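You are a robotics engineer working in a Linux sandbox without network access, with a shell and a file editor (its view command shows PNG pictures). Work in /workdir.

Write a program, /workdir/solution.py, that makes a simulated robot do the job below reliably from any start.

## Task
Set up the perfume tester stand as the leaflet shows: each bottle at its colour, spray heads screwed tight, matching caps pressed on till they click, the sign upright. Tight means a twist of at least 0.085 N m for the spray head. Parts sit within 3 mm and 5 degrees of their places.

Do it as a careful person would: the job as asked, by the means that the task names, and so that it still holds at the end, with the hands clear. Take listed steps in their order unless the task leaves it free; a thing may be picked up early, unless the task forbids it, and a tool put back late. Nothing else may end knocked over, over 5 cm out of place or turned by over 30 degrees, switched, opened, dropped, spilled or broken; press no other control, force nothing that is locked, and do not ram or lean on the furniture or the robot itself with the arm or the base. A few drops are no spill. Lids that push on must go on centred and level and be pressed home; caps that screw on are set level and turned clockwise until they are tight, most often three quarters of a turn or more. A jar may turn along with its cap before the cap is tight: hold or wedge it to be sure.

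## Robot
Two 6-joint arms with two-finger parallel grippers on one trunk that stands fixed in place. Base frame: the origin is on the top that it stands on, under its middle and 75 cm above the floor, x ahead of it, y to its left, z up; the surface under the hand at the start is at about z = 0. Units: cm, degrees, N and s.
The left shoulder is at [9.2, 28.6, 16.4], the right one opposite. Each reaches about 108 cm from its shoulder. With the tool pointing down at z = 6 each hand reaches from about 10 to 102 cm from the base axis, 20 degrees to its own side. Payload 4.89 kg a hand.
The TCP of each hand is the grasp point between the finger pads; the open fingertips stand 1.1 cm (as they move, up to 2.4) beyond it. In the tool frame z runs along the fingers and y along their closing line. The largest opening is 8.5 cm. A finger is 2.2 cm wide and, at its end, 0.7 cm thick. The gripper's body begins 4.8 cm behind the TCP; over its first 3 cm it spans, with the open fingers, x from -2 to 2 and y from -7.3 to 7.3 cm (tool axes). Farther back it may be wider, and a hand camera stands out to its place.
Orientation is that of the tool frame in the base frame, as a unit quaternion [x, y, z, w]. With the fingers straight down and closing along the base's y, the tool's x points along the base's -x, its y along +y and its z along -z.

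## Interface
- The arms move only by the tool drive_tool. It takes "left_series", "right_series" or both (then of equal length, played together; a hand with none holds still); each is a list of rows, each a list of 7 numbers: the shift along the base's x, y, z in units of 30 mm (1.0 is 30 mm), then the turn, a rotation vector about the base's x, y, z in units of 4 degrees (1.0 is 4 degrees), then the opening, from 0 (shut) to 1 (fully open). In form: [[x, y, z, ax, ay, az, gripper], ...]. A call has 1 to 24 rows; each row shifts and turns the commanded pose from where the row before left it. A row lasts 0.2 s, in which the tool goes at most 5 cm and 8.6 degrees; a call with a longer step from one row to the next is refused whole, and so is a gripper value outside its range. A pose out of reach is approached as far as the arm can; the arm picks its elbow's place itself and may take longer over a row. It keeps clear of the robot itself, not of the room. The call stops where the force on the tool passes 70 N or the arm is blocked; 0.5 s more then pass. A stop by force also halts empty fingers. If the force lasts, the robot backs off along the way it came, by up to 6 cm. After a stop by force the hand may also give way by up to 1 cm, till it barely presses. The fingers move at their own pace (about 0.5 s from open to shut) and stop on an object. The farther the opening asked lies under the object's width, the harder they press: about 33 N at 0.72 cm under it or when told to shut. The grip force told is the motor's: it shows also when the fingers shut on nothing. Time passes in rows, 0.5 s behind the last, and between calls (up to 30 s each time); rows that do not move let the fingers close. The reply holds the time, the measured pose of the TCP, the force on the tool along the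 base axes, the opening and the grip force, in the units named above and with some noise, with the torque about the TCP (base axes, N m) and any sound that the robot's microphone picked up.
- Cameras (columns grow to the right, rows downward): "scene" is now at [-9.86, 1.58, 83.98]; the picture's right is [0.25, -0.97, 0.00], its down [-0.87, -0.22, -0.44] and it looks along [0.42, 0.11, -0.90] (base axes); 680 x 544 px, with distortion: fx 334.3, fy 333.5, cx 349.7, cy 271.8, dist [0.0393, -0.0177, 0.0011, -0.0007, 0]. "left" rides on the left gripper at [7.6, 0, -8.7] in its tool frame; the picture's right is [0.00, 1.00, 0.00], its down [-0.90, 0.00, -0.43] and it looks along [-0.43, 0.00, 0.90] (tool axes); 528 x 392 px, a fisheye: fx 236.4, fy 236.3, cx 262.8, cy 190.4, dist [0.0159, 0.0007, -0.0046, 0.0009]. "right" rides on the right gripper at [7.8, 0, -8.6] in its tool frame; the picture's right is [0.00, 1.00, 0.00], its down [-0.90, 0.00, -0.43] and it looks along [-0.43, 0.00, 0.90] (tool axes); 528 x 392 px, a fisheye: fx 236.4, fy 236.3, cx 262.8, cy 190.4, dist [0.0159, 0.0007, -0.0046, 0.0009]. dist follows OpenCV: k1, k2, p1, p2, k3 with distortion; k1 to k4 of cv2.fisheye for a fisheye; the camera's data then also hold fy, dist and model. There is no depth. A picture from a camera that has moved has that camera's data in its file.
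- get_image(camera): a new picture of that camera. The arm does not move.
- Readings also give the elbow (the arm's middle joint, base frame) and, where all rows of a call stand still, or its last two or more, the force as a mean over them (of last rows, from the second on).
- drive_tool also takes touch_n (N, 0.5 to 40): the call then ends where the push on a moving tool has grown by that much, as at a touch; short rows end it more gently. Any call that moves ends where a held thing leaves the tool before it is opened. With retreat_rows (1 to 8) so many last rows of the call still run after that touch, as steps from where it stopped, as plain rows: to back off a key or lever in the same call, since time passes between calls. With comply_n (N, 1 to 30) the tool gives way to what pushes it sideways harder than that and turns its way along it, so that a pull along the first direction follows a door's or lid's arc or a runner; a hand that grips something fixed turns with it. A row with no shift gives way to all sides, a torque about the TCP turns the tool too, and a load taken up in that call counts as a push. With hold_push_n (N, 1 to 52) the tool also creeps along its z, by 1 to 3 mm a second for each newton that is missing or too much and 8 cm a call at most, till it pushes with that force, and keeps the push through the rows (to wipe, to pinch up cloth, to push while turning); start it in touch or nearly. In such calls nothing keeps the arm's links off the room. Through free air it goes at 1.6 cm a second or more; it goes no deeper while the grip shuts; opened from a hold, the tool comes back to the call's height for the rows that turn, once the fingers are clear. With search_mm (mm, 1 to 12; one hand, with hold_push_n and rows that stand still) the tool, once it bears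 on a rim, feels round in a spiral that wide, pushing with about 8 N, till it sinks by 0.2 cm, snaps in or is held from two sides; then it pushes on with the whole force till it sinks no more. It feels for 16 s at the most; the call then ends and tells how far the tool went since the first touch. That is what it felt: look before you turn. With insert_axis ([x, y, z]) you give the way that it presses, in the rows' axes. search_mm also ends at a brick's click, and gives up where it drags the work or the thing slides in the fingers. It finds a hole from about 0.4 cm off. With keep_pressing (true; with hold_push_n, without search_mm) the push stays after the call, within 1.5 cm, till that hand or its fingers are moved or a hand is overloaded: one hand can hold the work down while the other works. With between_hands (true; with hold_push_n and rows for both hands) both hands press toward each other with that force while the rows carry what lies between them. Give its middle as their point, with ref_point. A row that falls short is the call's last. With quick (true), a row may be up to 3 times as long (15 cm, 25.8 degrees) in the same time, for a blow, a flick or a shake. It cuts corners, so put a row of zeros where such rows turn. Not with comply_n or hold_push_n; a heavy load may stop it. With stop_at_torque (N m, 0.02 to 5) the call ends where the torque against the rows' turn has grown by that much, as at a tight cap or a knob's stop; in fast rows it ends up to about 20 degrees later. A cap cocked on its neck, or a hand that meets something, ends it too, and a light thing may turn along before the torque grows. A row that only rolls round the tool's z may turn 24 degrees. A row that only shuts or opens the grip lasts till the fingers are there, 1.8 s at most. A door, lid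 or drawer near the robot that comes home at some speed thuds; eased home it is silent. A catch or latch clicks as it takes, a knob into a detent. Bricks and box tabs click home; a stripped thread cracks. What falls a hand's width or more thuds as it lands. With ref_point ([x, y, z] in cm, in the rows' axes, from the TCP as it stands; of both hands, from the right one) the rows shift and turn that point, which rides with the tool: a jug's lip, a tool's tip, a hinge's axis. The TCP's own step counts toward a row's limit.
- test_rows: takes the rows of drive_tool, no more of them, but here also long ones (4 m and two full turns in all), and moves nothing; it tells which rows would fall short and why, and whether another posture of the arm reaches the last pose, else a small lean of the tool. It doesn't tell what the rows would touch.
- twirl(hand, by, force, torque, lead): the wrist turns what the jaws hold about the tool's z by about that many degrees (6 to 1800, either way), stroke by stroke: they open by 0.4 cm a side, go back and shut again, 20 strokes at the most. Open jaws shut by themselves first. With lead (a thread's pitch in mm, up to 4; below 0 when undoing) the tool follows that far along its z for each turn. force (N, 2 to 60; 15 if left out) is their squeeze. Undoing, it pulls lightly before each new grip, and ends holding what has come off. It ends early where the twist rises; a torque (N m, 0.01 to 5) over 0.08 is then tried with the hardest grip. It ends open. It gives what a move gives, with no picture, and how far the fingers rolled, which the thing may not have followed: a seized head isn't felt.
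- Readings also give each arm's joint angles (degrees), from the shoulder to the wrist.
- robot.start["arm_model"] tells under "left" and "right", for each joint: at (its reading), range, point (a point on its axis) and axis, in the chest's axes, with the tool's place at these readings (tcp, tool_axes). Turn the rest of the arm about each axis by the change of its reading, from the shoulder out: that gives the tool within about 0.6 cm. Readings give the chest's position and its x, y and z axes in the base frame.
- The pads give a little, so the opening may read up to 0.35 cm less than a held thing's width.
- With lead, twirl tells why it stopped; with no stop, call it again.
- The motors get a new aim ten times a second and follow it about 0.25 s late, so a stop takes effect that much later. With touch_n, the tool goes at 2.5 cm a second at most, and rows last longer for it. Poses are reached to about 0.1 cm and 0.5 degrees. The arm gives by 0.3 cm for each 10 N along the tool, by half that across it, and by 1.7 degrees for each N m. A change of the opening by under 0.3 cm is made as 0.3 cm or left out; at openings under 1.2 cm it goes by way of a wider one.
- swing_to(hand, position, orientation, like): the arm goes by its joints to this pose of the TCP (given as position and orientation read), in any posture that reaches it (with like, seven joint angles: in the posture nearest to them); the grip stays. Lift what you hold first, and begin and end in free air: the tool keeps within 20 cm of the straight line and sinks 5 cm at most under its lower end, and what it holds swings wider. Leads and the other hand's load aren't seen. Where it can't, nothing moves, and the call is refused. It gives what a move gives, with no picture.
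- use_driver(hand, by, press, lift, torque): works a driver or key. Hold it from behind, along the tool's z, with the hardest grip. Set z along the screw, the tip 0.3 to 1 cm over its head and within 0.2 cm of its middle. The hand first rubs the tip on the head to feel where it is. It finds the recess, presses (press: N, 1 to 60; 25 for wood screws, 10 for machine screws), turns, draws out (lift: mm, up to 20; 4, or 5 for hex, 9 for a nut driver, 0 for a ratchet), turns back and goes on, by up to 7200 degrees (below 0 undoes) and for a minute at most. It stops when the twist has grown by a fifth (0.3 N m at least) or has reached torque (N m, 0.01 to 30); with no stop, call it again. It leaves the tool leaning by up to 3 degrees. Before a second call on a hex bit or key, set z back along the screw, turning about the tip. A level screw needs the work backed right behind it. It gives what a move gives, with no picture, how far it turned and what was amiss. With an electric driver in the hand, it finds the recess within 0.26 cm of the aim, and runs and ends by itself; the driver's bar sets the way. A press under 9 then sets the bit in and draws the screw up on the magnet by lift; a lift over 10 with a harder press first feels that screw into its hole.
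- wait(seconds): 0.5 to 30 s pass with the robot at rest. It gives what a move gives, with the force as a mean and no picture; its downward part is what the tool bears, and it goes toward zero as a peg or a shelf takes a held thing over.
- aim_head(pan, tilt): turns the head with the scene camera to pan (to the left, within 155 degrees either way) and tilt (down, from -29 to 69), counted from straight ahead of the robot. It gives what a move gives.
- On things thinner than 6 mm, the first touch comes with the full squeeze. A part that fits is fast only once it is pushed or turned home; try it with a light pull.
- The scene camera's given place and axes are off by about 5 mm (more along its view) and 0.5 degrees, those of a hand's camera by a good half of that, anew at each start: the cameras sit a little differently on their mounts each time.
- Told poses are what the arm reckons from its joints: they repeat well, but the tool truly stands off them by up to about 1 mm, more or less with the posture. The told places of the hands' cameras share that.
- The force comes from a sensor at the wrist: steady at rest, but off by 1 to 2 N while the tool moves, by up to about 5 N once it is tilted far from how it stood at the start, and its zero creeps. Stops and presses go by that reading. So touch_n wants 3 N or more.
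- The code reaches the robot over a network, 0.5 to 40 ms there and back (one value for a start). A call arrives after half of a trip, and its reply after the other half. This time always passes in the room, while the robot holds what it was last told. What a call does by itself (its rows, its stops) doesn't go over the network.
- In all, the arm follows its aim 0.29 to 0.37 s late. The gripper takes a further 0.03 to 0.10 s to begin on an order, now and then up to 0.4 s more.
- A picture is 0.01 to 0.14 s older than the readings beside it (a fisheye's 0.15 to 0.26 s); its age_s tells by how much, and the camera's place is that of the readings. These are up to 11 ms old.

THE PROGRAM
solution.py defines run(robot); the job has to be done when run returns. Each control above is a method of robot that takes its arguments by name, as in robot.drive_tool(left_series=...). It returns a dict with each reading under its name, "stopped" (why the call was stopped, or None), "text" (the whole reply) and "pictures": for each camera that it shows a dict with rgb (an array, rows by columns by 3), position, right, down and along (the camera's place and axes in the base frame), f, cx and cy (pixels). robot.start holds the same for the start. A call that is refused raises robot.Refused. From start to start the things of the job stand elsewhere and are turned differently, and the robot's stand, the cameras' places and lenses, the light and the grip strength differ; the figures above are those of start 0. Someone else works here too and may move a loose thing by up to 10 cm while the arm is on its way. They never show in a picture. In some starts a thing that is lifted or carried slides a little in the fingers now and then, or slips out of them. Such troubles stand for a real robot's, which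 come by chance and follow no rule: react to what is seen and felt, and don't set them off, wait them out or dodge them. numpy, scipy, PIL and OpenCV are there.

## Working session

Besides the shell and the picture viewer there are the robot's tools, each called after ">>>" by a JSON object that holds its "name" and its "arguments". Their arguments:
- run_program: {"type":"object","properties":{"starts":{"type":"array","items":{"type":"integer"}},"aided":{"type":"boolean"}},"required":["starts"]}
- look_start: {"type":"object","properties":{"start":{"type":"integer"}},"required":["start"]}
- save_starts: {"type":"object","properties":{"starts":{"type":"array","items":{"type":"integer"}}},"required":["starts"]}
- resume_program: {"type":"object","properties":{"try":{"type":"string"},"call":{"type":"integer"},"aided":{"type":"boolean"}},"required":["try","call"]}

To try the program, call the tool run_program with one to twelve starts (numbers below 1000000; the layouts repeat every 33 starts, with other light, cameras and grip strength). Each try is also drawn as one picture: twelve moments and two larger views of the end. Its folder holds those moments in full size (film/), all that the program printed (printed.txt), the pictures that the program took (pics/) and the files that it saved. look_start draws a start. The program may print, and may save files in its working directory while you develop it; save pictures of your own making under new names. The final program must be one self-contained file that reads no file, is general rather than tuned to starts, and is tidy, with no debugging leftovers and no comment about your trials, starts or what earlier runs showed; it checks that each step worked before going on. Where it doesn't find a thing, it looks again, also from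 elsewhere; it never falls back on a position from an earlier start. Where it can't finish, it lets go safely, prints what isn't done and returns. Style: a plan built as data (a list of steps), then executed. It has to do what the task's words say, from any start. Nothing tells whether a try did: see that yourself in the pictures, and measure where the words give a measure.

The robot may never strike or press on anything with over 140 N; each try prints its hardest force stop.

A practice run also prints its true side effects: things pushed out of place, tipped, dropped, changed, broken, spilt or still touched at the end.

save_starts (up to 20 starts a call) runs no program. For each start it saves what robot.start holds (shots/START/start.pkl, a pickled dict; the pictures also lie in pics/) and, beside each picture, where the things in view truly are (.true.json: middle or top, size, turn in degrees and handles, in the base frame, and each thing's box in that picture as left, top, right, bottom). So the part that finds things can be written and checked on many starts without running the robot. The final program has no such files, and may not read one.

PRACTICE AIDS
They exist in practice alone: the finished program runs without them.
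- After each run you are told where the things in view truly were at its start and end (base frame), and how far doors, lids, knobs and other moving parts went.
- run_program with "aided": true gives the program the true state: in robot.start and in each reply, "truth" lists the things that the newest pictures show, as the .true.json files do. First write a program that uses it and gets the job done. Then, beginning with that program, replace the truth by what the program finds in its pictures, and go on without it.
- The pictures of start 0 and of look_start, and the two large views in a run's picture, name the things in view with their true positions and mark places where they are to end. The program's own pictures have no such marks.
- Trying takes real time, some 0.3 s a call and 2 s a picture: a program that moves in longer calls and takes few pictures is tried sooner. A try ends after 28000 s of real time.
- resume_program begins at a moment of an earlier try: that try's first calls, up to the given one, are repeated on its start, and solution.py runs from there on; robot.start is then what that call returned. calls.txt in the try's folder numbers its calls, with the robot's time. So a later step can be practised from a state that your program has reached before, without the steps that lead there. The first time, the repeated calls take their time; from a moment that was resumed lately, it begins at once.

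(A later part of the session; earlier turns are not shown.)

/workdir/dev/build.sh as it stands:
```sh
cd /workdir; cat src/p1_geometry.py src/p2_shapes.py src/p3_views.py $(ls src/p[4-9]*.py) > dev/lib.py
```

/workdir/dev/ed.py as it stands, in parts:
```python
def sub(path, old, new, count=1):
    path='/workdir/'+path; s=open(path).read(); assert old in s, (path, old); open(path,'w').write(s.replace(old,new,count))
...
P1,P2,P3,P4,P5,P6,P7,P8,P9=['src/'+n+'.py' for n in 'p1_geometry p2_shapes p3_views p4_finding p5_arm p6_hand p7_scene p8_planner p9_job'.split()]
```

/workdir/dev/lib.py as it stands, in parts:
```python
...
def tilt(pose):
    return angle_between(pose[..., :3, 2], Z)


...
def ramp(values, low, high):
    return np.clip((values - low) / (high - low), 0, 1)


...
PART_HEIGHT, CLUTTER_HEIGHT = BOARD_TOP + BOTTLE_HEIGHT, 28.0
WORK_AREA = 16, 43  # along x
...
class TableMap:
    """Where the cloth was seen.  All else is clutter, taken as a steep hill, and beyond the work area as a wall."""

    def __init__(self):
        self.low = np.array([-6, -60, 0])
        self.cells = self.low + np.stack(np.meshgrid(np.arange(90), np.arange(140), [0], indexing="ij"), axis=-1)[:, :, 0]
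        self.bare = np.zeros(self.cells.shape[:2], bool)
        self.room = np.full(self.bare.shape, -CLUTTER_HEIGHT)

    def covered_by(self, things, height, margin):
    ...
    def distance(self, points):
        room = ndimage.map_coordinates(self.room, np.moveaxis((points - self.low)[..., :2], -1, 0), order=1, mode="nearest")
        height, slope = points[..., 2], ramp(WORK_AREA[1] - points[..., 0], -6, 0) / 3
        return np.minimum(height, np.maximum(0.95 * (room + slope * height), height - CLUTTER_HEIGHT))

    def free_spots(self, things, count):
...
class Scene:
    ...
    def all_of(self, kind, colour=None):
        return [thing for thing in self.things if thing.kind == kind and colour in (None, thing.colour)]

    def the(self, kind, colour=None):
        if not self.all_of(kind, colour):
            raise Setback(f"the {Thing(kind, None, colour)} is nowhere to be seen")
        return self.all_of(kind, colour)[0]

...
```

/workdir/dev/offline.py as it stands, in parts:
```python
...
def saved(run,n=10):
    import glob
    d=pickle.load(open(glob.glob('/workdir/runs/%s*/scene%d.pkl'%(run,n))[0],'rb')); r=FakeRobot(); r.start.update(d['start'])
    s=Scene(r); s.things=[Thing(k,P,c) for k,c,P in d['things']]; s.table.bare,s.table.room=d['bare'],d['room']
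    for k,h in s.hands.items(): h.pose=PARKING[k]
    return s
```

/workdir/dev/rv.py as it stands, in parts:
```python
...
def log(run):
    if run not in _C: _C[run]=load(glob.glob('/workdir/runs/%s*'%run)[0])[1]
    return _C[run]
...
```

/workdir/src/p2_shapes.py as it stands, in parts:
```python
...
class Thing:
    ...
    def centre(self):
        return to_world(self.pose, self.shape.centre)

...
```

View /workdir/start0/pics/000_scene.png

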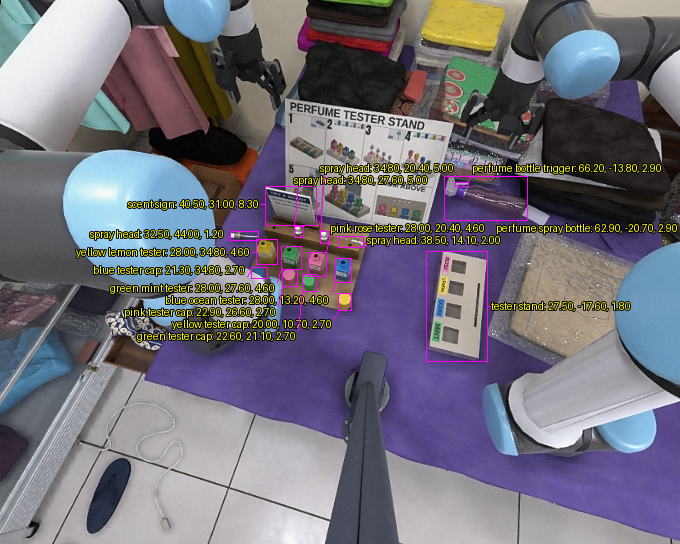

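```bash
cd /workdir/dev; cat ed.py; python - <<'EOF'
from ed import *
sub(P7,'''        room = ndimage.map_coordinates(self.room, np.moveaxis((points - self.low)[..., :2], -1, 0), order=1, mode="nearest")
        height, slope = points[..., 2], ramp(WORK_AREA[1] - points[..., 0], -6, 0) / 3
        return np.minimum(height, np.maximum(0.95 * (room + slope * height), height - CLUTTER_HEIGHT))
''','''        x, y, height = np.moveaxis(points - self.low, -1, 0)
        beyond = ramp(points[..., 0] - WORK_AREA[1], 0, 6)
        room = ndimage.map_coordinates(self.room, [x - beyond * height / 3, y], order=1, mode="nearest") + (1 - beyond) * height / 3
        return np.minimum(height, np.maximum(0.95 * room, height - CLUTTER_HEIGHT))
''')
sub(P7,'''All else is clutter, taken as a steep hill, and beyond the work area as a wall."""''','''All else is clutter: a steep hill, and beyond the work area a wall that leans back."""''')
EOF
grep -n -A3 "def ramp" ../src/*; cd ..; sh dev/build.sh; cd dev; python t_sign.py 022_start108 41 | sed -n 24,45p; python t_sign.py 022_start110 81 | sed -n 24,40p
```

```text
def sub(path, old, new, count=1):
    path='/workdir/'+path; s=open(path).read(); assert old in s, (path, old); open(path,'w').write(s.replace(old,new,count))
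def between(path, a, b, new):
    path='/workdir/'+path; s=open(path).read(); i=s.index(a); j=s.index(b,i+1) if b else len(s); open(path,'w').write(s[:i]+new+s[j:])
P1,P2,P3,P4,P5,P6,P7,P8,P9=['src/'+n+'.py' for n in 'p1_geometry p2_shapes p3_views p4_finding p5_arm p6_hand p7_scene p8_planner p9_job'.split()]
../src/p3_views.py:9:def ramp(values, low, high):
../src/p3_views.py-10-    return np.clip((values - low) / (high - low), 0, 1)
../src/p3_views.py-11-
../src/p3_views.py-12-
[[-0.   -1.    0.   41.1 ]
 [-1.    0.    0.   30.88]
 [-0.   -0.   -1.   18.7 ]
 [ 0.    0.    0.    1.  ]]
20 [2.98 3.  ] [np.float64(2.0), np.float64(-2.34)] 1.6999999999999988
23 [3.93 5.43] [np.float64(2.77), np.float64(-inf)] 1.6999999999999988
26 [4.6  7.43] [np.float64(4.21), np.float64(-inf)] 1.6999999999999988
29 [5.79 9.04] [np.float64(7.67), np.float64(-inf)] 1.6999999999999988
32 [6.69 9.99] [np.float64(8.62), np.float64(2.41)] 1.6999999999999988
35 [7.58 -inf] [np.float64(-inf), np.float64(-inf)] -inf
38 [8.48 -inf] [np.float64(-inf), np.float64(-inf)] -inf
41 [9.37 -inf] [np.float64(-inf), np.float64(-inf)] -inf
44 [10.27  -inf] [np.float64(-inf), np.float64(-inf)] -inf
47 [11.16  -inf] [np.float64(-inf), np.float64(-inf)] -inf
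50 [12.06  -inf] [np.float64(-inf), np.float64(-inf)] -inf
53 [12.95  -inf] [np.float64(-inf), np.float64(-inf)] -inf
0 [5.16] [6.07] [[ 54.74  46.9   51.96  98.85  90.   -35.23]]
0.7 [5.38] [6.07] [[ 54.74  46.72  51.24  97.96  90.   -35.23]]
2 [5.79] [6.07] [[ 54.74  46.44  49.83  96.27  90.   -35.23]]
4 [6.43] [6.07] [[ 54.74  46.13  47.45  93.58  90.   -35.23]]
7 [7.38] [6.07] [[ 54.74  45.99  43.32  89.3   90.   -35.23]]
11 [8.64] [6.07] [[ 54.74  46.55  36.45  83.    90.   -35.23]]
[[-0.   -1.    0.   41.05]
 [-1.    0.    0.   30.89]
 [-0.    0.   -1.   18.7 ]
 [ 0.    0.    0.    1.  ]]
20 [4.46 3.  ] [np.float64(-1.14), np.float64(-5.71)] 1.7000000000000006
23 [4.54 5.43] [np.float64(-0.21), np.float64(-inf)] 1.7000000000000006
26 [4.55 7.43] [np.float64(2.79), np.float64(-inf)] 1.7000000000000006
29 [4.42 9.95] [np.float64(4.51), np.float64(-inf)] 1.7000000000000006
32 [ 4.4  10.99] [np.float64(5.44), np.float64(-2.2)] 1.7000000000000006
35 [4.39 -inf] [np.float64(-inf), np.float64(-inf)] -inf
38 [4.38 -inf] [np.float64(-inf), np.float64(-inf)] -inf
41 [4.36 -inf] [np.float64(-inf), np.float64(-inf)] -inf
44 [4.35 -inf] [np.float64(-inf), np.float64(-inf)] -inf
47 [4.64 -inf] [np.float64(-inf), np.float64(-inf)] -inf
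50 [7.63 -inf] [np.float64(-inf), np.float64(-inf)] -inf
53 [10.62  -inf] [np.float64(-inf), np.float64(-inf)] -inf
0 [6.15] [6.07] [[ 54.78  46.89  51.97  98.86  90.   -35.21]]
```

```bash
cd /workdir; cut -c1-190 runs/022_start101/trace.txt | grep -v "twirl z" | head -150
```

```text
## surveyed t50/w122 v 10 missing [] sign 1 seated 0
## seat the pink bottle t50/w122
   v10 pink bottle d [0.01 0.   0.  ] 0.2 s0.76 err [-0.09 -0.09  0.  ]
  take left pink bottle(26.51,20.51,4.60|0) lean 0/0 w3.6 o5.0 g[-0.   0.   6.4]
   v11 grip pink bottle d [-0.08 -0.08 -0.08] [-0.   0.2 -0.1] s0.71 err [-0.1  -0.   -0.04]
   v11 stand d [0.03 0.   0.  ] 0.1 s0.89 err [-0.1  -0.04  0.  ]
  let go pink bottle(29.95,0.11,5.02|0)
## seat the yellow bottle t92/w188
   v12 yellow bottle d [ 0.02 -0.01 -0.01] 0.2 s0.80 err [-0.12 -0.13  0.16]
  take left yellow bottle(26.08,44.77,1.96|91) lean 44/135 w3.6 o4.2 g[0.9 0.  4. ]
   v13 grip yellow bottle d [-0.23  0.05  0.18] [0.  0.1 0.1] s0.50 err [-0.01  0.17  0.11]
   . 121.0 {'touch_n': 4} z3.47 F [1.4, 0.8, -5.3] row 3 (left): touch was asked; the commanded pose now lies o
  let go yellow bottle(16.00,-1.04,2.29|90)
   v14 yellow bottle d [-0.04 -0.51  0.01] 0.3 s0.73 err [-0.04 -0.11  0.01]
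  take left yellow bottle(15.96,-1.51,1.81|90) lean 45/45 w3.6 o4.7 g[-0.9  0.   5.8]
   v15 grip yellow bottle d [0.18 0.09 0.07] [0.  0.3 0.2] s0.68 err [-0.11 -0.08 -0.02]
   . 153.7 {'touch_n': 4} z6.04 F [0.1, 0.3, 4.5] row 6 (left): touch was asked; the commanded pose now lies o
  let go yellow bottle(16.02,-0.96,3.87|0)
   v16 yellow bottle d [-0.02  0.03  0.  ] 0.2 s0.55 err [-0.12 -0.07  0.  ]
  take left yellow bottle(15.98,-0.97,3.80|0) lean 0/0 w3.6 o5.0 g[-0.   0.   6.4]
   v17 grip yellow bottle d [ 0.02 -0.06  1.4 ] [-0.  -0.3 -0. ] s0.62 err [-0.03  0.    0.23]
   v17 stand d [-0.04 -0.01  0.  ] 0.0 s0.84 err [-0.14 -0.05  0.  ]
   . 180.1 {'touch_n': 6} z9.28 F [0.5, 0.1, 0.3] row 15 (left): touch was asked; the commanded pose now lies 
  let go yellow bottle(29.36,-6.27,5.26|0)
## seat the blue bottle t183/w321
   v18 blue bottle d [-0.01  0.03  0.01] 0.7 s0.73 err [-0.11 -0.06  0.01]
  take left blue bottle(27.89,13.14,4.61|0) lean 0/0 w3.6 o5.0 g[-0.   0.   6.4]
   v19 grip blue bottle d [-0.16 -0.05 -0.15] [-0.   0.1 -0. ] s0.57 err [-0.05  0.01  0.07]
   v19 stand d [ 0.04 -0.02  0.  ] 0.0 s0.88 err [-0.1  -0.07  0.  ]
   . 204.2 {'touch_n': 6} z9.85 F [0.1, 1.4, -0.6] row 8 (left): touch was asked; the commanded pose now lies o
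   . 209.0 {'hold_push_n': 6, 'search_mm': 3} z7.59 F [-0.2, 0.0, -0.3] the left went: [0.06, 0.05, -2.24] row 3 (left): it sank and bears again, or is held from two s
  let go blue bottle(28.93,-12.57,5.12|0)
## seat the green bottle t213/w364
   v20 green bottle d [-0.03 -0.06  0.  ] 0.3 s0.76 err [-0.18 -0.1   0.  ]
  take left green bottle(30.82,30.90,4.60|0) lean 0/0 w3.6 o4.7 g[-0.8  0.   6.4]
   . 226.4 {} z12.27 F [0.1, -0.1, -0.4] row 7 (left): the held thing left the tool; the commanded po
seat the green bottle: the green bottle slipped out of the fingers
## surveyed t243/w405 v 28 missing [] sign 1 seated 3
## seat the green bottle t243/w405
   v28 green bottle d [ 0.02 -0.07  0.  ] 1.1 s0.74 err [-0.06 -0.08  0.  ]
  take left green bottle(30.44,30.42,4.60|0) lean 0/0 w3.6 o5.0 g[-0.8  0.   6.4]
   . 259.0 {} z19.80 F [0.3, -0.1, -0.4] row 3 (left): the held thing left the tool; the commanded po
seat the green bottle: the green bottle shifted in the fingers
seat the green bottle: the green bottle slipped out of the fingers
## surveyed t279/w455 v 36 missing [] sign 1 seated 3
## seat the green bottle t279/w455
   v36 green bottle d [-0.02 -0.02  0.01] 0.8 s0.72 err [-0.14 -0.09  0.01]
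  take left green bottle(23.16,34.01,2.61|90) lean 15/105 w3.6 o4.7 g[-1.   0.   4.6]
   v37 grip green bottle d [ 0.06  0.06 -0.03] [ 0.   0.2 -0.1] s0.61 err [-0.05  0.12  0.02]
   . 311.7 {'touch_n': 4} z2.83 F [0.5, 0.3, 2.2] row 7 (left): touch was asked; the commanded pose now lies o
  let go green bottle(16.07,-13.08,1.83|90)
   v38 green bottle d [ 0.09 -0.29  0.01] 0.1 s0.76 err [-0.01 -0.09  0.01]
  take left green bottle(16.09,-13.29,1.81|90) lean 45/45 w3.6 o4.7 g[0.9 0.  5.8]
   v39 grip green bottle d [-0.49 -0.01  0.28] [-0.   0.5 -0. ] s0.46 err [-0.04 -0.13 -0.41]
  let go green bottle(15.98,-1.02,3.74|0)
   v40 green bottle d [-0.11  0.19  0.  ] 0.4 s0.71 err [-0.11 -0.11  0.  ]
  take left green bottle(15.89,-0.81,3.80|0) lean 0/0 w3.6 o5.0 g[-0.   0.   6.4]
   v41 grip green bottle d [-0.12 -0.06  0.07] [-0.   0.4 -0. ] s0.68 err [-0.11 -0.11 -0.12]
   v41 stand d [ 0.06 -0.    0.  ] 0.1 s0.89 err [-0.09 -0.05  0.  ]
  let go green bottle(28.28,-19.00,4.93|0)
## seat the pink spray head t366/w580
   v42 spray head d [-0.03  0.01 -0.  ] 0.2 s0.62 err [-0.11 -0.11  0.06]
  take left spray head(34.69,20.29,5.06|1) lean 1/0 w2.4 o3.5 g[-0.   0.   7.3]
   v43 grip spray head d [-0.03 -0.09 -0.05] [-0.   0.2  0. ] s0.53 err [-0.06 -0.02  0.07]
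   v43 stand d [ 0.   -0.01  0.  ] 0.0 s0.85 err [-0.09 -0.06  0.  ]
   . 391.2 {'touch_n': 5} z10.82 F [0.4, 0.8, 0.4] row 3 (left): touch was asked; the commanded pose now lies o
  let go spray head(29.91,0.10,7.35|0)
## tighten the pink spray head t394/w619
   v44 stand d [-0.01  0.01  0.  ] 0.0 s0.86 err [-0.1  -0.05  0.  ]
  take left spray head(29.94,0.12,7.20|0) lean 0/0 w2.4 o3.6 g[0.1 0.  7.4]
  let go spray head(29.93,0.15,7.19|1)
## seat the yellow spray head t465/w719
   v45 spray head d [ 0.04  0.03 -0.  ] 0.1 s0.77 err [-0.08 -0.09  0.05]
  take left spray head(34.12,44.41,1.25|90) lean 0/90 w2.4 o3.5 g[1.5 0.  5.3]
   v46 grip spray head d [-0.09 -0.01 -0.19] [0.  0.5 0. ] s0.68 err [0.02 0.06 0.23]
   . 507.4 {'touch_n': 4} z2.73 F [0.2, 0.0, 0.3] row 6 (left): touch was asked; the commanded pose now lies o
  let go spray head(15.98,-0.98,1.41|90)
   v47 spray head d [-0.15 -0.14 -0.  ] 0.2 s0.76 err [-0.15 -0.14 -0.02]
  take left spray head(15.85,-1.14,1.18|90) lean 30/60 w2.4 o3.2 g[1.7 0.  6.3]
   v48 grip spray head d [-0.01 -0.07 -0.02] [-0.   0.1 -0.2] s0.57 err [-0.04 -0.06 -0.3 ]
   v48 stand d [ 0.11 -0.08  0.  ] 0.1 s0.65 err [ 0.01 -0.13  0.  ]
  let go spray head(29.50,-6.33,7.07|0)
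## tighten the yellow spray head t547/w834
   v49 stand d [-0.1   0.09  0.  ] 0.0 s0.88 err [-0.09 -0.05  0.  ]
  take left spray head(29.40,-6.25,7.20|0) lean 0/0 w2.4 o3.6 g[-0.   0.1  7.5]
  let go spray head(29.40,-6.25,7.19|0)
## seat the blue spray head t626/w947
   v50 spray head d [-0.05  0.05 -0.  ] 0.2 s0.72 err [-0.16 -0.03 -0.01]
  take left spray head(37.44,14.67,1.99|89) lean 0/90 w3.0 o4.4 g[1.4 1.9 6.1]
   . 648.3 {} z8.92 F [0.2, -0.2, -1.4] row 7 (left): the held thing left the tool; the commanded po
seat the blue spray head: the spray head slipped out of the fingers
## surveyed t666/w1014 v 58 missing [] sign 1 seated 6
## seat the blue spray head t666/w1014
  make room for spray head(31.42,25.12,2.01|89)
   v58 green cap d [ 0.03 -0.04 -0.  ] 0.0 s0.60 err [-0.08 -0.12  0.08]
  take left green cap(21.22,20.28,2.78|1) lean 1/0 w3.3 o4.7 g[-0.   0.   4.4]
   v59 grip green cap d [-0.01 -0.05 -0.  ] [ 0.  -0.1  0. ] s0.36 err [-0.05  0.05  0.08]
   . 695.3 {'touch_n': 4} z4.48 F [0.0, 0.6, 0.2] row 6 (left): touch was asked; the commanded pose now lies o
  let go green cap(15.99,-1.07,1.98|1)
  make room for spray head(31.42,25.12,2.01|89)
seat the blue spray head: there is no room to grasp the spray head
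## surveyed t718/w1075 v 67 missing [] sign 1 seated 6
## seat the blue spray head t718/w1075
  make room for spray head(31.43,25.12,1.99|89)
seat the blue spray head: there is no room to grasp the spray head
## surveyed t736/w1097 v 74 missing [] sign 1 seated 6
## seat the blue spray head t736/w1097
  make room for spray head(31.42,25.12,1.99|89)
seat the blue spray head: there is no room to grasp the spray head
## surveyed t754/w1120 v 81 missing [] sign 1 seated 6
## seat the blue spray head t754/w1120
  make room for spray head(31.43,25.12,2.01|89)
seat the blue spray head: there is no room to grasp the spray head
## surveyed t773/w1144 v 88 missing [] sign 1 seated 6
## seat the blue spray head t773/w1144
  make room for spray head(31.41,25.13,2.00|89)
seat the blue spray head: there is no room to grasp the spray head
Not done: seat the blue spray head, tighten the blue spray head, seat the green spray head, tighten the green spray head, seat the pink cap, press the pink cap, seat the yellow cap, press th
END t778/w1150
```

View /workdir/runs/022_start101/film.png

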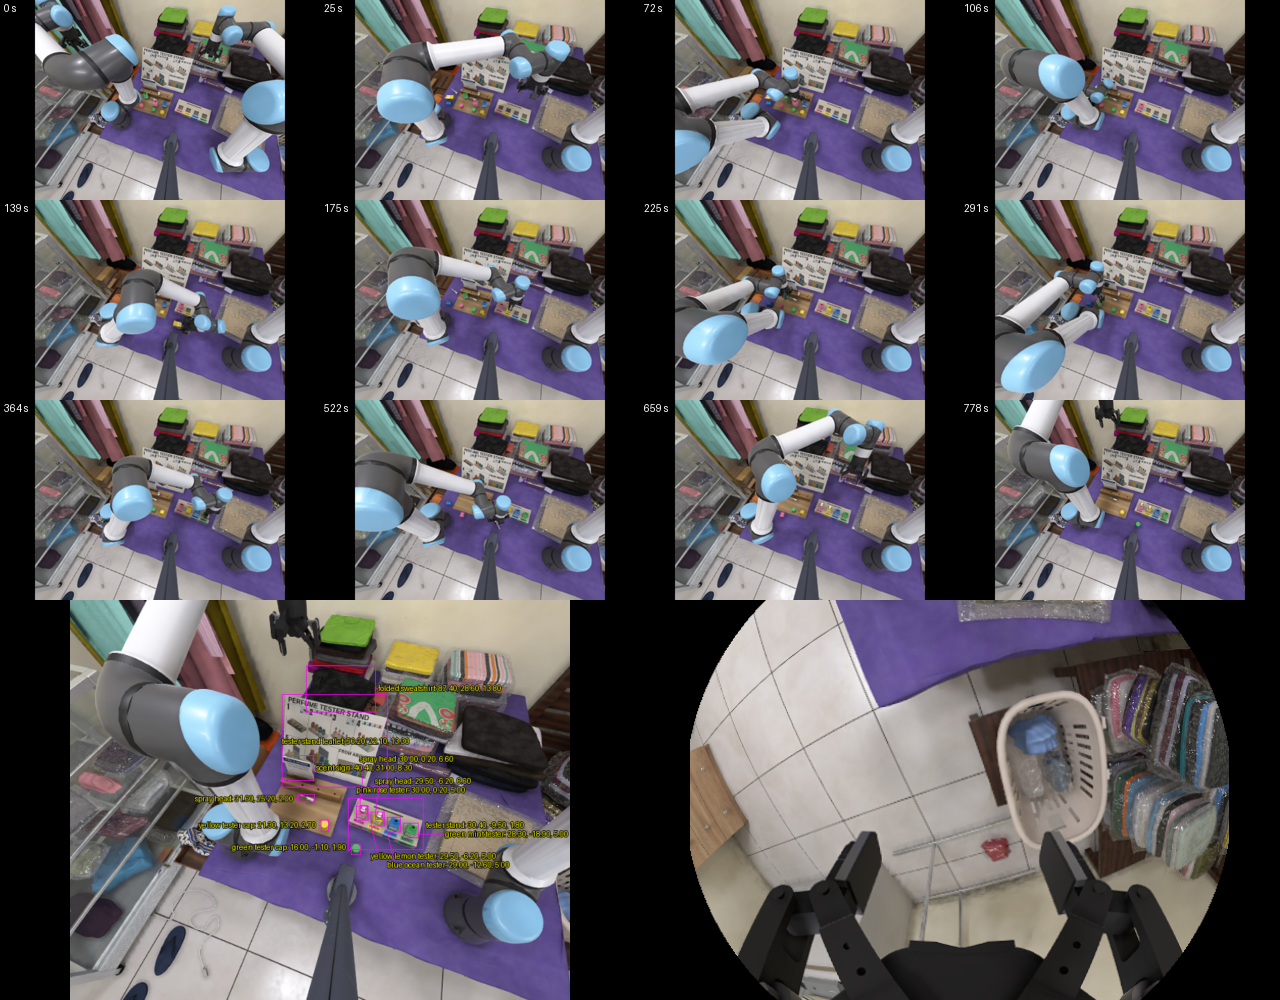

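```bash
cd /workdir; cat src/p2_shapes.py | sed -n 1,150p; cd dev; python - <<'EOF'
from offline import *
for n in (10,28,36,58,88):
    s=saved('022_start101',n); print(n,[(str(t),t.centre.round(1).tolist(),round(tilt(t.pose))) for t in s.things if t.kind in('cap','head')])
for t in s.all_of('head'): print(t.centre,t.axis)
print(s.the('board').pose)
EOF
```

```text
# ---------------------------------------------------------------------------------- shapes

COLOURS = ("pink", "yellow", "blue", "green")
BOTTLE_WIDTH, BOTTLE_SHOULDER, BOTTLE_HEIGHT = 3.6, 6.23, 7.6
CAP_WIDTH, CAP_HEIGHT = 3.27, 3.8
COLLAR_WIDTH, COLLAR_FOOT, COLLAR_TOP, HEAD_HEIGHT = 2.36, 4.57, 6.23, 7.6
SIGN_WIDTH, SIGN_THICKNESS, SIGN_HEIGHT = 12.0, 0.5, 15.0
STAND_TOP, POCKET_FLOOR, SLOT_FLOOR, SLOT_DEPTH = 3.6, 1.2, 1.6, 2.0
POCKET_PITCH, POCKET_ROW, LABEL_ROW, SLOT_ROW = 6.4, -1.2, -4.5, 4.4
BOARD_TOP, RACK_ROW, RACK_TOP, RACK_PITCH = 0.8, 4.3, 5.8, 7.2
HOLDER_ROW, HOLDER_MIDDLE, HOLDER_TOP = 10.5, 7.0, 2.6


class Shape:
    """Solids to keep clear of and edge samples to find in pictures, in a thing's own frame.

    An edge sample has a point, a tangent, the normals of its two faces, a radius of rounding, the
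    direction that leaves its paint, and the name of that paint ("own" is the thing's colour).
    """

    def __init__(self):
        self.solids, self._samples = [], []

    def edge(self, points, tangent, faces, outward, paint, radius=0.0):
        vectors = [np.broadcast_to(np.asarray(v, float), points.shape) for v in (points, tangent, *faces, outward)]
        self._samples.append((*vectors, np.full(len(points), radius), np.full(len(points), paint, object)))

    def line(self, a, b, faces, outward, paint, radius=0.0, spacing=0.45):
        count = int(np.clip(np.linalg.norm(b - a) / spacing, 1, 16))
        steps = (np.arange(count) + 0.5) / count
        self.edge(a + (b - a) * (0.04 + 0.92 * steps)[:, None], unit(b - a), faces, outward, paint, radius)

    def ring(self, centre, radius, paint, up=Z, rounding=0.0, flat=False):
        angles = np.linspace(0, 2 * np.pi, int(np.clip(16 * radius, 4, 24)), endpoint=False)
        radial = np.outer(np.cos(angles), X) + np.outer(np.sin(angles), Y)
        faces, outward = ((up, up), radial) if flat else ((up, radial), up + radial)
        self.edge(centre + radial * (radius - rounding) - up * rounding, np.cross(Z, radial), faces, outward, paint, rounding)

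    def patch(self, centre, u, v, paint):
        normal = unit(np.cross(u, v))
        for side, along in ((u, v), (-u, v), (v, u), (-v, u)):
            self.line(centre + side - along, centre + side + along, (normal, normal), unit(side), paint)

    def box(self, low, high, paint, rounding=0.0):
        centre, half = np.add(high, low) / 2, np.subtract(high, low) / 2
        self.solids.append((False, centre, half))
        for k, a, b in product(range(3), (1, -1), (1, -1)):
            along, first, second = np.roll(np.eye(3), -k, axis=0) * [[1], [a], [b]]
            middle, reach = centre + (first + second) * (half - rounding), along * (half - rounding)
            self.line(middle - reach, middle + reach, (first, second), first + second, paint, rounding)

    def cylinder(self, low, high, radius, paint, ends=(-1, 1), rounding=0.0):
        self.solids.append((True, Z * (low + high) / 2, np.array([radius, radius, (high - low) / 2])))
        for side in (1, -1):
            self.line(Z * low, Z * high, (0 * Z, 0 * Z), side * X, paint, side * radius, spacing=0.3)
        for end in ends:
            self.ring(Z * (high if end > 0 else low), radius, paint, Z * end, rounding if end > 0 else 0.0)

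    def finished(self):
        (self.points, self.tangents, self.first, self.second, self.outward,
         self.radii, self.paints) = (np.concatenate(column) for column in zip(*self._samples))
        corners = np.array([c + s * h for _, c, h in self.solids for s in (1, -1)])
        self.centre = (corners.max(0) + corners.min(0)) / 2
        self.reach = np.linalg.norm(corners.max(0) - self.centre)
        return self

    def distance(self, points):
        """Signed distance from points of the own frame to the solids."""
        nearest = np.inf
        for is_round, centre, half in self.solids:
            x, y, z = np.moveaxis(np.abs(points - centre), -1, 0)
            gaps = (np.hypot(x, y) - half[0], z - half[2]) if is_round else (x - half[0], y - half[1], z - half[2])
            outside = np.sqrt(sum(np.maximum(gap, 0) ** 2 for gap in gaps))
            nearest = np.minimum(nearest, outside + np.minimum(np.maximum.reduce(gaps), 0))
        return nearest

    def depth(self, eye, ways, grow):
        """How far each ray from the eye goes till it meets the solids, grown by so much."""
        nearest, ways = np.full(len(ways), np.inf), ways + 1e-9
        for is_round, centre, half in self.solids:
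            start, half = eye - centre, half + grow
            a, b = (-half - start) / ways, (half - start) / ways
            enter, leave = np.minimum(a, b).max(1), np.maximum(a, b).min(1)
            if is_round:
                square, mixed = (ways[:, :2] ** 2).sum(1), ways[:, :2] @ start[:2]
                root = np.sqrt(np.maximum(mixed ** 2 - square * (start[:2] @ start[:2] - half[0] ** 2), 0))
                enter, leave = np.maximum(enter, (-mixed - root) / square), np.minimum(leave, (root - mixed) / square)
            nearest = np.where((leave > enter) & (enter > 0), np.minimum(nearest, enter), nearest)
        return nearest

    def outline(self, eye):
        """The edge samples that face the eye: their numbers, points and ways out of their paint."""
        sight = eye - self.points
        across = np.cross(self.tangents, sight)
        span, length = np.linalg.norm(across, axis=1), np.linalg.norm(sight, axis=1)
        limb = ~self.first.any(1)
        toward = unit(np.cross(across, self.tangents))
        across = unit(across) * np.sign(np.where(limb, self.radii, (across * self.outward).sum(1)))[:, None]
        radii = np.abs(self.radii)[:, None]
        points = self.points + radii * unit(across + toward * radii / span[:, None])
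        first, second = ((sight * face).sum(1) / length for face in (self.first, self.second))
        flat = (self.first == self.second).all(1)
        shown = limb | (np.maximum(first, second) > 0.2) & (flat | (first * second < 0) | (self.radii == 0))
        crease = ~flat & (np.minimum(first, second) > 0)
        chosen = np.flatnonzero(shown & (span > 0.3 * length))
        return chosen, points[chosen], across[chosen], crease[chosen]


def pocket_x(colour):
    return (COLOURS.index(colour) - 1.5) * POCKET_PITCH


def bottle_shape():
    shape, half = Shape(), BOTTLE_WIDTH / 2
    shape.box((-half, -half, 0), (half, half, BOTTLE_SHOULDER), "own", rounding=0.32)
    shape.cylinder(BOTTLE_SHOULDER, BOTTLE_HEIGHT, 0.88, "own", ends=(1,), rounding=0.05)
    shape.ring(Z * BOTTLE_HEIGHT, 0.57, "dark", flat=True)
    for face in (X, -X, Y, -Y):
        shape.patch(face * half + Z * 4.25, np.cross(Z, face) * 1.41, Z * 1.13, "white")
    return shape.finished()


def cap_shape():
    shape = Shape()
    shape.cylinder(0, CAP_HEIGHT, CAP_WIDTH / 2, "own", rounding=0.19)
    return shape.finished()


def head_shape():
    shape = Shape()
    shape.cylinder(0, COLLAR_FOOT, 0.16, "grey", ends=(-1,))
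    shape.cylinder(COLLAR_FOOT, COLLAR_TOP, COLLAR_WIDTH / 2, "grey")
    shape.cylinder(COLLAR_TOP, HEAD_HEIGHT, 0.69, "grey", ends=(1,), rounding=0.07)
    return shape.finished()


def sign_shape():
    shape, half = Shape(), np.array([SIGN_WIDTH, SIGN_THICKNESS, 0]) / 2
    shape.box(-half, half + Z * SIGN_HEIGHT, "grey")
    for face in (Y, -Y):
        shape.patch(face * half + Z * 13.53, np.cross(Z, face) * 5.77, Z * 1.25, "dark")
    return shape.finished()


def stand_shape():
    shape = Shape()
    shape.box((-13.5, -5.8, 0), (13.5, 5.8, STAND_TOP), "grey")
    for colour in COLOURS:
        shape.patch(np.array([pocket_x(colour), POCKET_ROW, STAND_TOP]), X * 1.87, Y * 1.87, "any")
        shape.patch(np.array([pocket_x(colour), LABEL_ROW, STAND_TOP]), X * 2.49, Y * 0.89, colour)
10 [('pink cap', [21.7, 31.3, 2.7], 0), ('yellow cap', [21.2, 13.1, 2.7], 0), ('blue cap', [21.0, 42.7, 1.6], 90), ('green cap', [21.2, 20.3, 2.7], 0), ('spray head', [34.1, 44.4, 1.2], 90), ('spray head', [37.5, 14.6, 2.0], 90), ('spray head', [34.7, 20.3, 5.0], 0), ('spray head', [31.4, 25.1, 2.0], 90)]
28 [('pink cap', [21.7, 31.3, 2.7], 0), ('yellow cap', [21.2, 13.1, 2.7], 0), ('blue cap', [21.0, 42.7, 1.7], 88), ('green cap', [21.2, 20.3, 2.7], 0), ('spray head', [34.1, 44.4, 1.2], 90), ('spray head', [37.5, 14.6, 2.0], 90), ('spray head', [34.7, 20.3, 5.0], 1), ('spray head', [31.4, 25.1, 2.0], 89)]
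36 [('yellow cap', [21.2, 13.1, 2.8], 1), ('blue cap', [21.0, 42.7, 1.7], 87), ('green cap', [21.2, 20.3, 2.8], 1), ('spray head', [34.1, 44.4, 1.3], 90), ('spray head', [37.5, 14.6, 2.0], 89), ('spray head', [34.7, 20.3, 5.1], 1), ('spray head', [31.4, 25.1, 2.0], 89), ('pink cap', [14.7, 28.0, 1.7], 87)]
58 [('yellow cap', [21.2, 13.1, 2.8], 1), ('blue cap', [21.0, 42.7, 1.7], 87), ('green cap', [21.2, 20.3, 2.8], 1), ('spray head', [29.3, -6.3, 6.6], 0), ('spray head', [29.9, 0.1, 6.6], 0), ('spray head', [31.4, 25.1, 2.0], 89), ('pink cap', [14.7, 27.9, 1.7], 87), ('spray head', [31.4, 25.1, 2.0], 90)]
88 [('yellow cap', [21.2, 13.1, 2.8], 0), ('blue cap', [21.0, 42.7, 1.7], 86), ('spray head', [29.3, -6.3, 6.6], 0), ('spray head', [29.9, 0.1, 6.6], 0), ('spray head', [31.4, 25.1, 2.0], 89), ('pink cap', [14.7, 28.0, 1.7], 87), ('green cap', [15.9, -1.2, 1.9], 0), ('spray head', [31.4, 25.1, 2.0], 89)]
[29.33 -6.27  6.6 ] [0. 0. 1.]
[29.87  0.11  6.6 ] [0. 0. 1.]
[31.41 25.13  2.  ] [-0.11 -0.99  0.02]
[31.41 25.13  2.  ] [-0.11 -0.99  0.02]
[[ 1.    0.    0.   30.4 ]
 [-0.    1.    0.   23.89]
 [ 0.    0.    1.    0.  ]
 [ 0.    0.    0.    1.  ]]
```

```bash
cd /workdir; cat src/p4*; cd dev; python - <<'EOF'
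from rv import *
L=log('022_start101')
for n in range(51,58): print(n,[(t['centre'],t['tilt']) for t in L[n][5] if 'head' in t['name']])
EOF
```

```text
# ---------------------------------------------------------------------------------- finding

LANDMARKS = {  # kind: the paint, place and size of a blob that gives it away
    "stand": ("green", (pocket_x("green"), LABEL_ROW, STAND_TOP), 0.9), "board": ("wood", (0, 0, BOARD_TOP), 7.0),
    "bottle": ("own", (0, 0, 3.0), 1.2), "cap": ("own", (0, 0, 2.0), 1.1), "head": ("grey", (0, 0, 5.9), 0.7)}
FIXTURES = ("stand", "board")
GREY = PAINTS.index("grey")
ENOUGH_SUPPORT = {"stand": 0.38, "board": 0.4, "sign": 0.4, "bottle": 0.38, "cap": 0.48, "head": 0.47}


def body_points(kind):
    """The hull of a part without a spray head's tube, which may hang in a hole."""
    points = hull_points(kind)
    return points[points[:, 2] >= COLLAR_FOOT - 0.01] if kind == "head" else points


def settled(kind, poses, known):
    """The poses raised or lowered till the part rests on the table or on a fixture."""
    points, poses = to_world(poses, body_points(kind)), poses.copy()
    ground = np.zeros(points.shape[:2])
    for fixture in (thing for thing in known if thing.kind in FIXTURES):
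        local = to_local(fixture.pose, points)[..., :2]
        for _, centre, half in fixture.shape.solids:
            ground = np.maximum(ground, (np.abs(local - centre[:2]) < half[:2] - 0.1).all(-1) * (centre[2] + half[2]))
    poses[:, 2, 3] += np.maximum((ground - points[..., 2]).max(1), -poses[:, 2, 3])
    return poses


def overlaps(thing, others):
    points = to_world(thing.pose, body_points(thing.kind))
    return any(other.distance(points).min() < -0.6 for other in others if other is not thing)


class Space:
    """A grid over the table whose cells hold how well the views agree on each paint there."""

    def __init__(self, views, known, step, height):
        eyes = np.array([view.pose[:2, 3] for view in views])
        self.views, self.step, self.low = views, step, np.append(eyes.min(0) - 26, step / 2)
        axes = [np.arange(low, high, step) for low, high in zip(self.low, (*eyes.max(0) + 26, height))]
        self.cells = np.stack(np.meshgrid(*axes, indexing="ij"), axis=-1)
        points = self.cells.reshape(-1, 3)
        votes, counts = np.zeros((GREY + 1, len(points)), np.float32), np.zeros(len(points), np.float32)
        for view in views:
            shown, rows, columns = view.shows(points, known)
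            votes[:, shown] += view.paints[:len(votes), rows[shown], columns[shown]]
            counts += shown
        self.agreement = (votes / (counts + 0.7)).reshape(-1, *self.cells.shape[:3])

    def read(self, paints, points):
        indices = np.clip(((points - self.low) / self.step).round().astype(int), 0, np.array(self.cells.shape[:3]) - 1)
        return self.agreement[(paints, *np.moveaxis(indices, -1, 0))]

    def blobs(self, paint, size, level=None):
        """The middles of blobs of this paint, the clearest first; with a level, only at that height."""
        layers = slice(None) if level is None else slice(int(level / self.step), int(level / self.step) + 1)
        field, cells = self.agreement[PAINTS.index(paint)][:, :, layers], self.cells[:, :, layers]
        narrow, wide = (ndimage.gaussian_filter(field, np.multiply(sigmas, size / self.step)) for sigmas in ((0.8, 0.8, 0.8), (2, 2, 0.8)))
        contrast = narrow - wide
        peaks = (contrast == ndimage.maximum_filter(contrast, 2 * int(1.3 * size / self.step) + 1)) & (contrast > 0.07)
        return cells[peaks][np.argsort(-contrast[peaks])]

    def likeness(self, thing, poses):
        """For each pose, how much more of the thing's paint lies just inside its edges than just outside."""
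        shape = thing.shape
        samples = np.flatnonzero(thing.paint_numbers(slice(None)) <= GREY)
        samples = samples[::len(samples) // 70 + 1]
        paints, outward = thing.paint_numbers(samples), unit(shape.outward[samples])
        surface = shape.points[samples] + np.abs(shape.radii[samples, None]) * outward
        label = 0.7 * (thing.kind == "bottle")
        inside, outside = (np.minimum(self.read(paints, points) + label * self.read(GREY, points), 1)
                           for points in (to_world(poses, surface + outward * self.step * depth) for depth in (-0.6, 1.6)))
        if thing.kind in FIXTURES:
            inside += self.read(PAINTS.index("cloth"), to_world(poses, surface + outward * self.step * 1.6))
        return (inside - 0.7 * outside).mean(1)

    def guesses(self, thing, blob, known, keep=4):
        """The few likeliest and clearly different poses of the thing with its landmark near the blob."""
        random, (_, landmark, size) = np.random.default_rng(0), LANDMARKS[thing.kind]
        loose = thing.kind not in FIXTURES
        count = 3000 if loose else 15000
        angles = random.uniform(0, 360, (count, 3))
        angles[:, 1] = loose * np.choose(np.arange(count) % 6, [0, 90, 90, 90, angles[:, 1] / 2, angles[:, 1] / 12])
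        angles[angles[:, 1] == 90, 2] = 0
        spread = np.array([1, 1, 0]) * max(0.7 * size, 0.8 * self.step)

        def rated(turns, places):
            poses = np.tile(np.eye(4), (len(places), 1, 1))
            poses[:, :3, :3], poses[:, :2, 3] = turns.as_matrix(), (places - turns.apply(landmark))[:, :2]
            poses = settled(thing.kind, poses, known) if loose else poses
            return self.likeness(thing, poses), poses

        turns, places = Rotation.from_euler("ZXZ", angles, degrees=True), blob + random.normal(size=(count, 3)) * spread
        ratings, poses = rated(turns, places)
        for _ in range(keep):
            best = ratings.argmax()
            turned, place, telling = turns[best], places[best], poses[:, :3, 2 if loose else 0]
            ratings[angle_between(telling, telling[best]) < 40] = -1
            for share in (0.8, 0.4, 0.2, 0.1):
                tries = (Rotation.from_rotvec(random.normal(size=(150, 3)) * (0, 0, 10 * share), degrees=True) * turned,
                         place + random.normal(size=(150, 3)) * spread * share)
                rating, nearby = rated(*tries)
                turned, place = (choices[rating.argmax()] for choices in tries)
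            yield thing.at(nearby[rating.argmax()])


def about_centre(thing, rotation):
    return thing.at(shift(thing.centre) @ rotation @ shift(-thing.centre) @ thing.pose)


def levelled(thing, known):
    """The part as it would rest if it stood upright or lay flat, whichever is nearer."""
    sides = np.vstack([thing.pose[:3, :3].T, -thing.pose[:3, :3].T])
    if thing.kind != "bottle":
        sides = np.array([thing.axis, -thing.axis, unit(Z - thing.axis * thing.axis[2])])
    pose = about_centre(thing, turn_onto(sides[sides[:, 2].argmax()], Z)).pose
    return thing.at(settled(thing.kind, pose[None], known)[0])


def polished(views, guess, known):
    """The best of a free fit, a level one, and fits from further along the axis or turned round."""
    def rated(thing):
        fit(views, [thing], known, FREE, (3, 2, 2))
        level = levelled(thing, known)
        fit(views, [level], known, SLIDING, (3, 2, 2))
        afloat = abs(settled(thing.kind, thing.pose[None], known)[0, 2, 3] - thing.pose[2, 3]) > 0.5
        return [(support(views, level, known) - overlaps(level, known), level),
                (support(views, thing, known) - overlaps(thing, known) - 0.03 - 0.05 * afloat, thing)]

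    options = rated(guess)
    rating, thing = max(options, key=lambda option: option[0])
    if thing.kind != "cap" and tilt(thing.pose) > 45 and rating > 0.3:
        middle = to_world(thing.pose, np.array(LANDMARKS[thing.kind][1]))
        for pose in (*(thing.pose @ shift(Z * step) for step in (-1.2, -0.6, 0.6, 1.2)), turn_about(middle, Z, 180) @ thing.pose):
            options += rated(thing.at(pose))
    return max(options, key=lambda option: option[0])


def mouth_contrast(views, cap, known, end):
    """How uneven the cap's end face looks: the closed end is plain, the open one shaded within."""
    angles = np.arange(16) * np.pi / 8
    face = np.array([(radius * np.cos(a), radius * np.sin(a), end * CAP_HEIGHT) for radius in (0.4, 0.8, 1.35) for a in angles])
    points, total, weights = to_world(cap.pose, face), 0.0, 0.0
    for view in views:
        sight = view.pose[:3, 3] - points.mean(0)
        facing = (2 * end - 1) * cap.axis @ unit(sight)
        if facing > 0.25 and view.shows(points, [other for other in known if other is not cap])[0].all():
            brightness, weight = sample(view.rgb, view.project(points)[None])[0].sum(1), (facing * 30 / np.linalg.norm(sight)) ** 2
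            total, weights = total + weight * brightness.std() / brightness.mean(), weights + weight
    return total / weights if weights else np.nan


def right_way_round(views, cap, known):
    """The cap with its frame at its open end; an end that no view shows counts as halfway plain."""
    foot, top = (np.nan_to_num(mouth_contrast(views, cap, known, end), nan=0.13) for end in (0, 1))
    return cap if foot >= top else cap.at(cap.pose @ turn_about(cap.shape.centre, X, 180))


def find(space, kind, colour, known, count=1):
    """Up to so many things of this kind that aren't known yet, the best borne out first."""
    views, (paint, landmark, size) = space.views, LANDMARKS[kind]
    blobs = space.blobs(colour if paint == "own" else paint, size, landmark[2] if kind in FIXTURES else None)
    blobs = [blob for blob in blobs[:60] if all(thing.distance(blob) > 0.2 for thing in known)][:2 + 3 * count]
    guesses = [guess for blob in blobs for guess in space.guesses(Thing(kind, None, colour), blob, known)]
    rated, found = [], []
    for guess in (guess for guess in guesses if not overlaps(guess, known)):
        fit(views, [guess], known, SLIDING, (8, 5, 4) if kind in FIXTURES else (4, 2))
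        rated.append((support(views, guess, known), guess))
    rated.sort(key=lambda option: -option[0])
    if kind not in FIXTURES:
        rated = sorted((polished(views, guess, known) for _, guess in rated[:2 + 2 * count]), key=lambda option: -option[0])
    for rating, thing in rated:
        taken = any(np.linalg.norm(thing.centre - other.centre) < 1 or overlaps(thing, [other]) for other in found)
        if rating > ENOUGH_SUPPORT[kind] and len(found) < count and not taken:
            found.append(right_way_round(views, thing, known) if kind == "cap" else thing)
    return found


def holder_place(board, along=0.0, lean=0.0):
    """The pose of the sign in the board's holder."""
    return board.pose @ shift(HOLDER_ROW, HOLDER_MIDDLE + along, BOARD_TOP) @ turn(Y, lean) @ turn(Z, -90)


def slot_place(lean=0.0):
    """The pose of the sign in the stand's slot, in the stand's frame."""
    return shift(0, SLOT_ROW, SLOT_FLOOR) @ turn_about(Z * SLOT_DEPTH / 2, X, lean)


def find_sign(views, board, stand, known):
    """The sign, if it stands in the holder or in the slot."""
    poses = [holder_place(board, along, lean) for along, lean in product((0, -1.5, 1.5), (-4, 0, 4))]
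    poses += [stand.pose @ slot_place(lean) for lean in (-2, 2)]
    rating, pose = max((rated_fit(views, Thing("sign", pose), known, (1, 0.3, 0.1, 4, 1, 2), (6, 4, 3, 2), pose) for pose in poses),
                       key=lambda option: option[0])
    return [Thing("sign", pose)] if rating > ENOUGH_SUPPORT["sign"] else []


51 [([29.5, -6.2, 6.6], 0), ([31.6, 25.2, 2.0], 89), ([30.0, 0.2, 6.6], 0), ([37.3, 15.2, 2.0], 89)]
52 [([29.5, -6.2, 6.6], 0), ([31.6, 25.2, 2.0], 89), ([30.0, 0.2, 6.6], 0), ([37.3, 15.2, 2.0], 89)]
53 [([29.5, -6.2, 6.6], 0), ([31.6, 25.2, 2.0], 89), ([30.0, 0.2, 6.6], 0), ([37.3, 15.2, 2.0], 89)]
54 [([29.5, -6.2, 6.6], 0), ([31.6, 25.2, 2.0], 89), ([30.0, 0.2, 6.6], 0), ([37.3, 15.2, 2.0], 89)]
55 [([29.5, -6.2, 6.6], 0), ([31.6, 25.2, 2.0], 89), ([30.0, 0.2, 6.6], 0), ([37.3, 15.2, 2.0], 89)]
56 [([29.5, -6.2, 6.6], 0), ([31.6, 25.2, 2.0], 89), ([30.0, 0.2, 6.6], 0), ([37.3, 15.2, 2.0], 89)]
57 [([29.5, -6.2, 6.6], 0), ([31.6, 25.2, 2.0], 89), ([30.0, 0.2, 6.6], 0), ([37.3, 15.2, 2.0], 89)]
```

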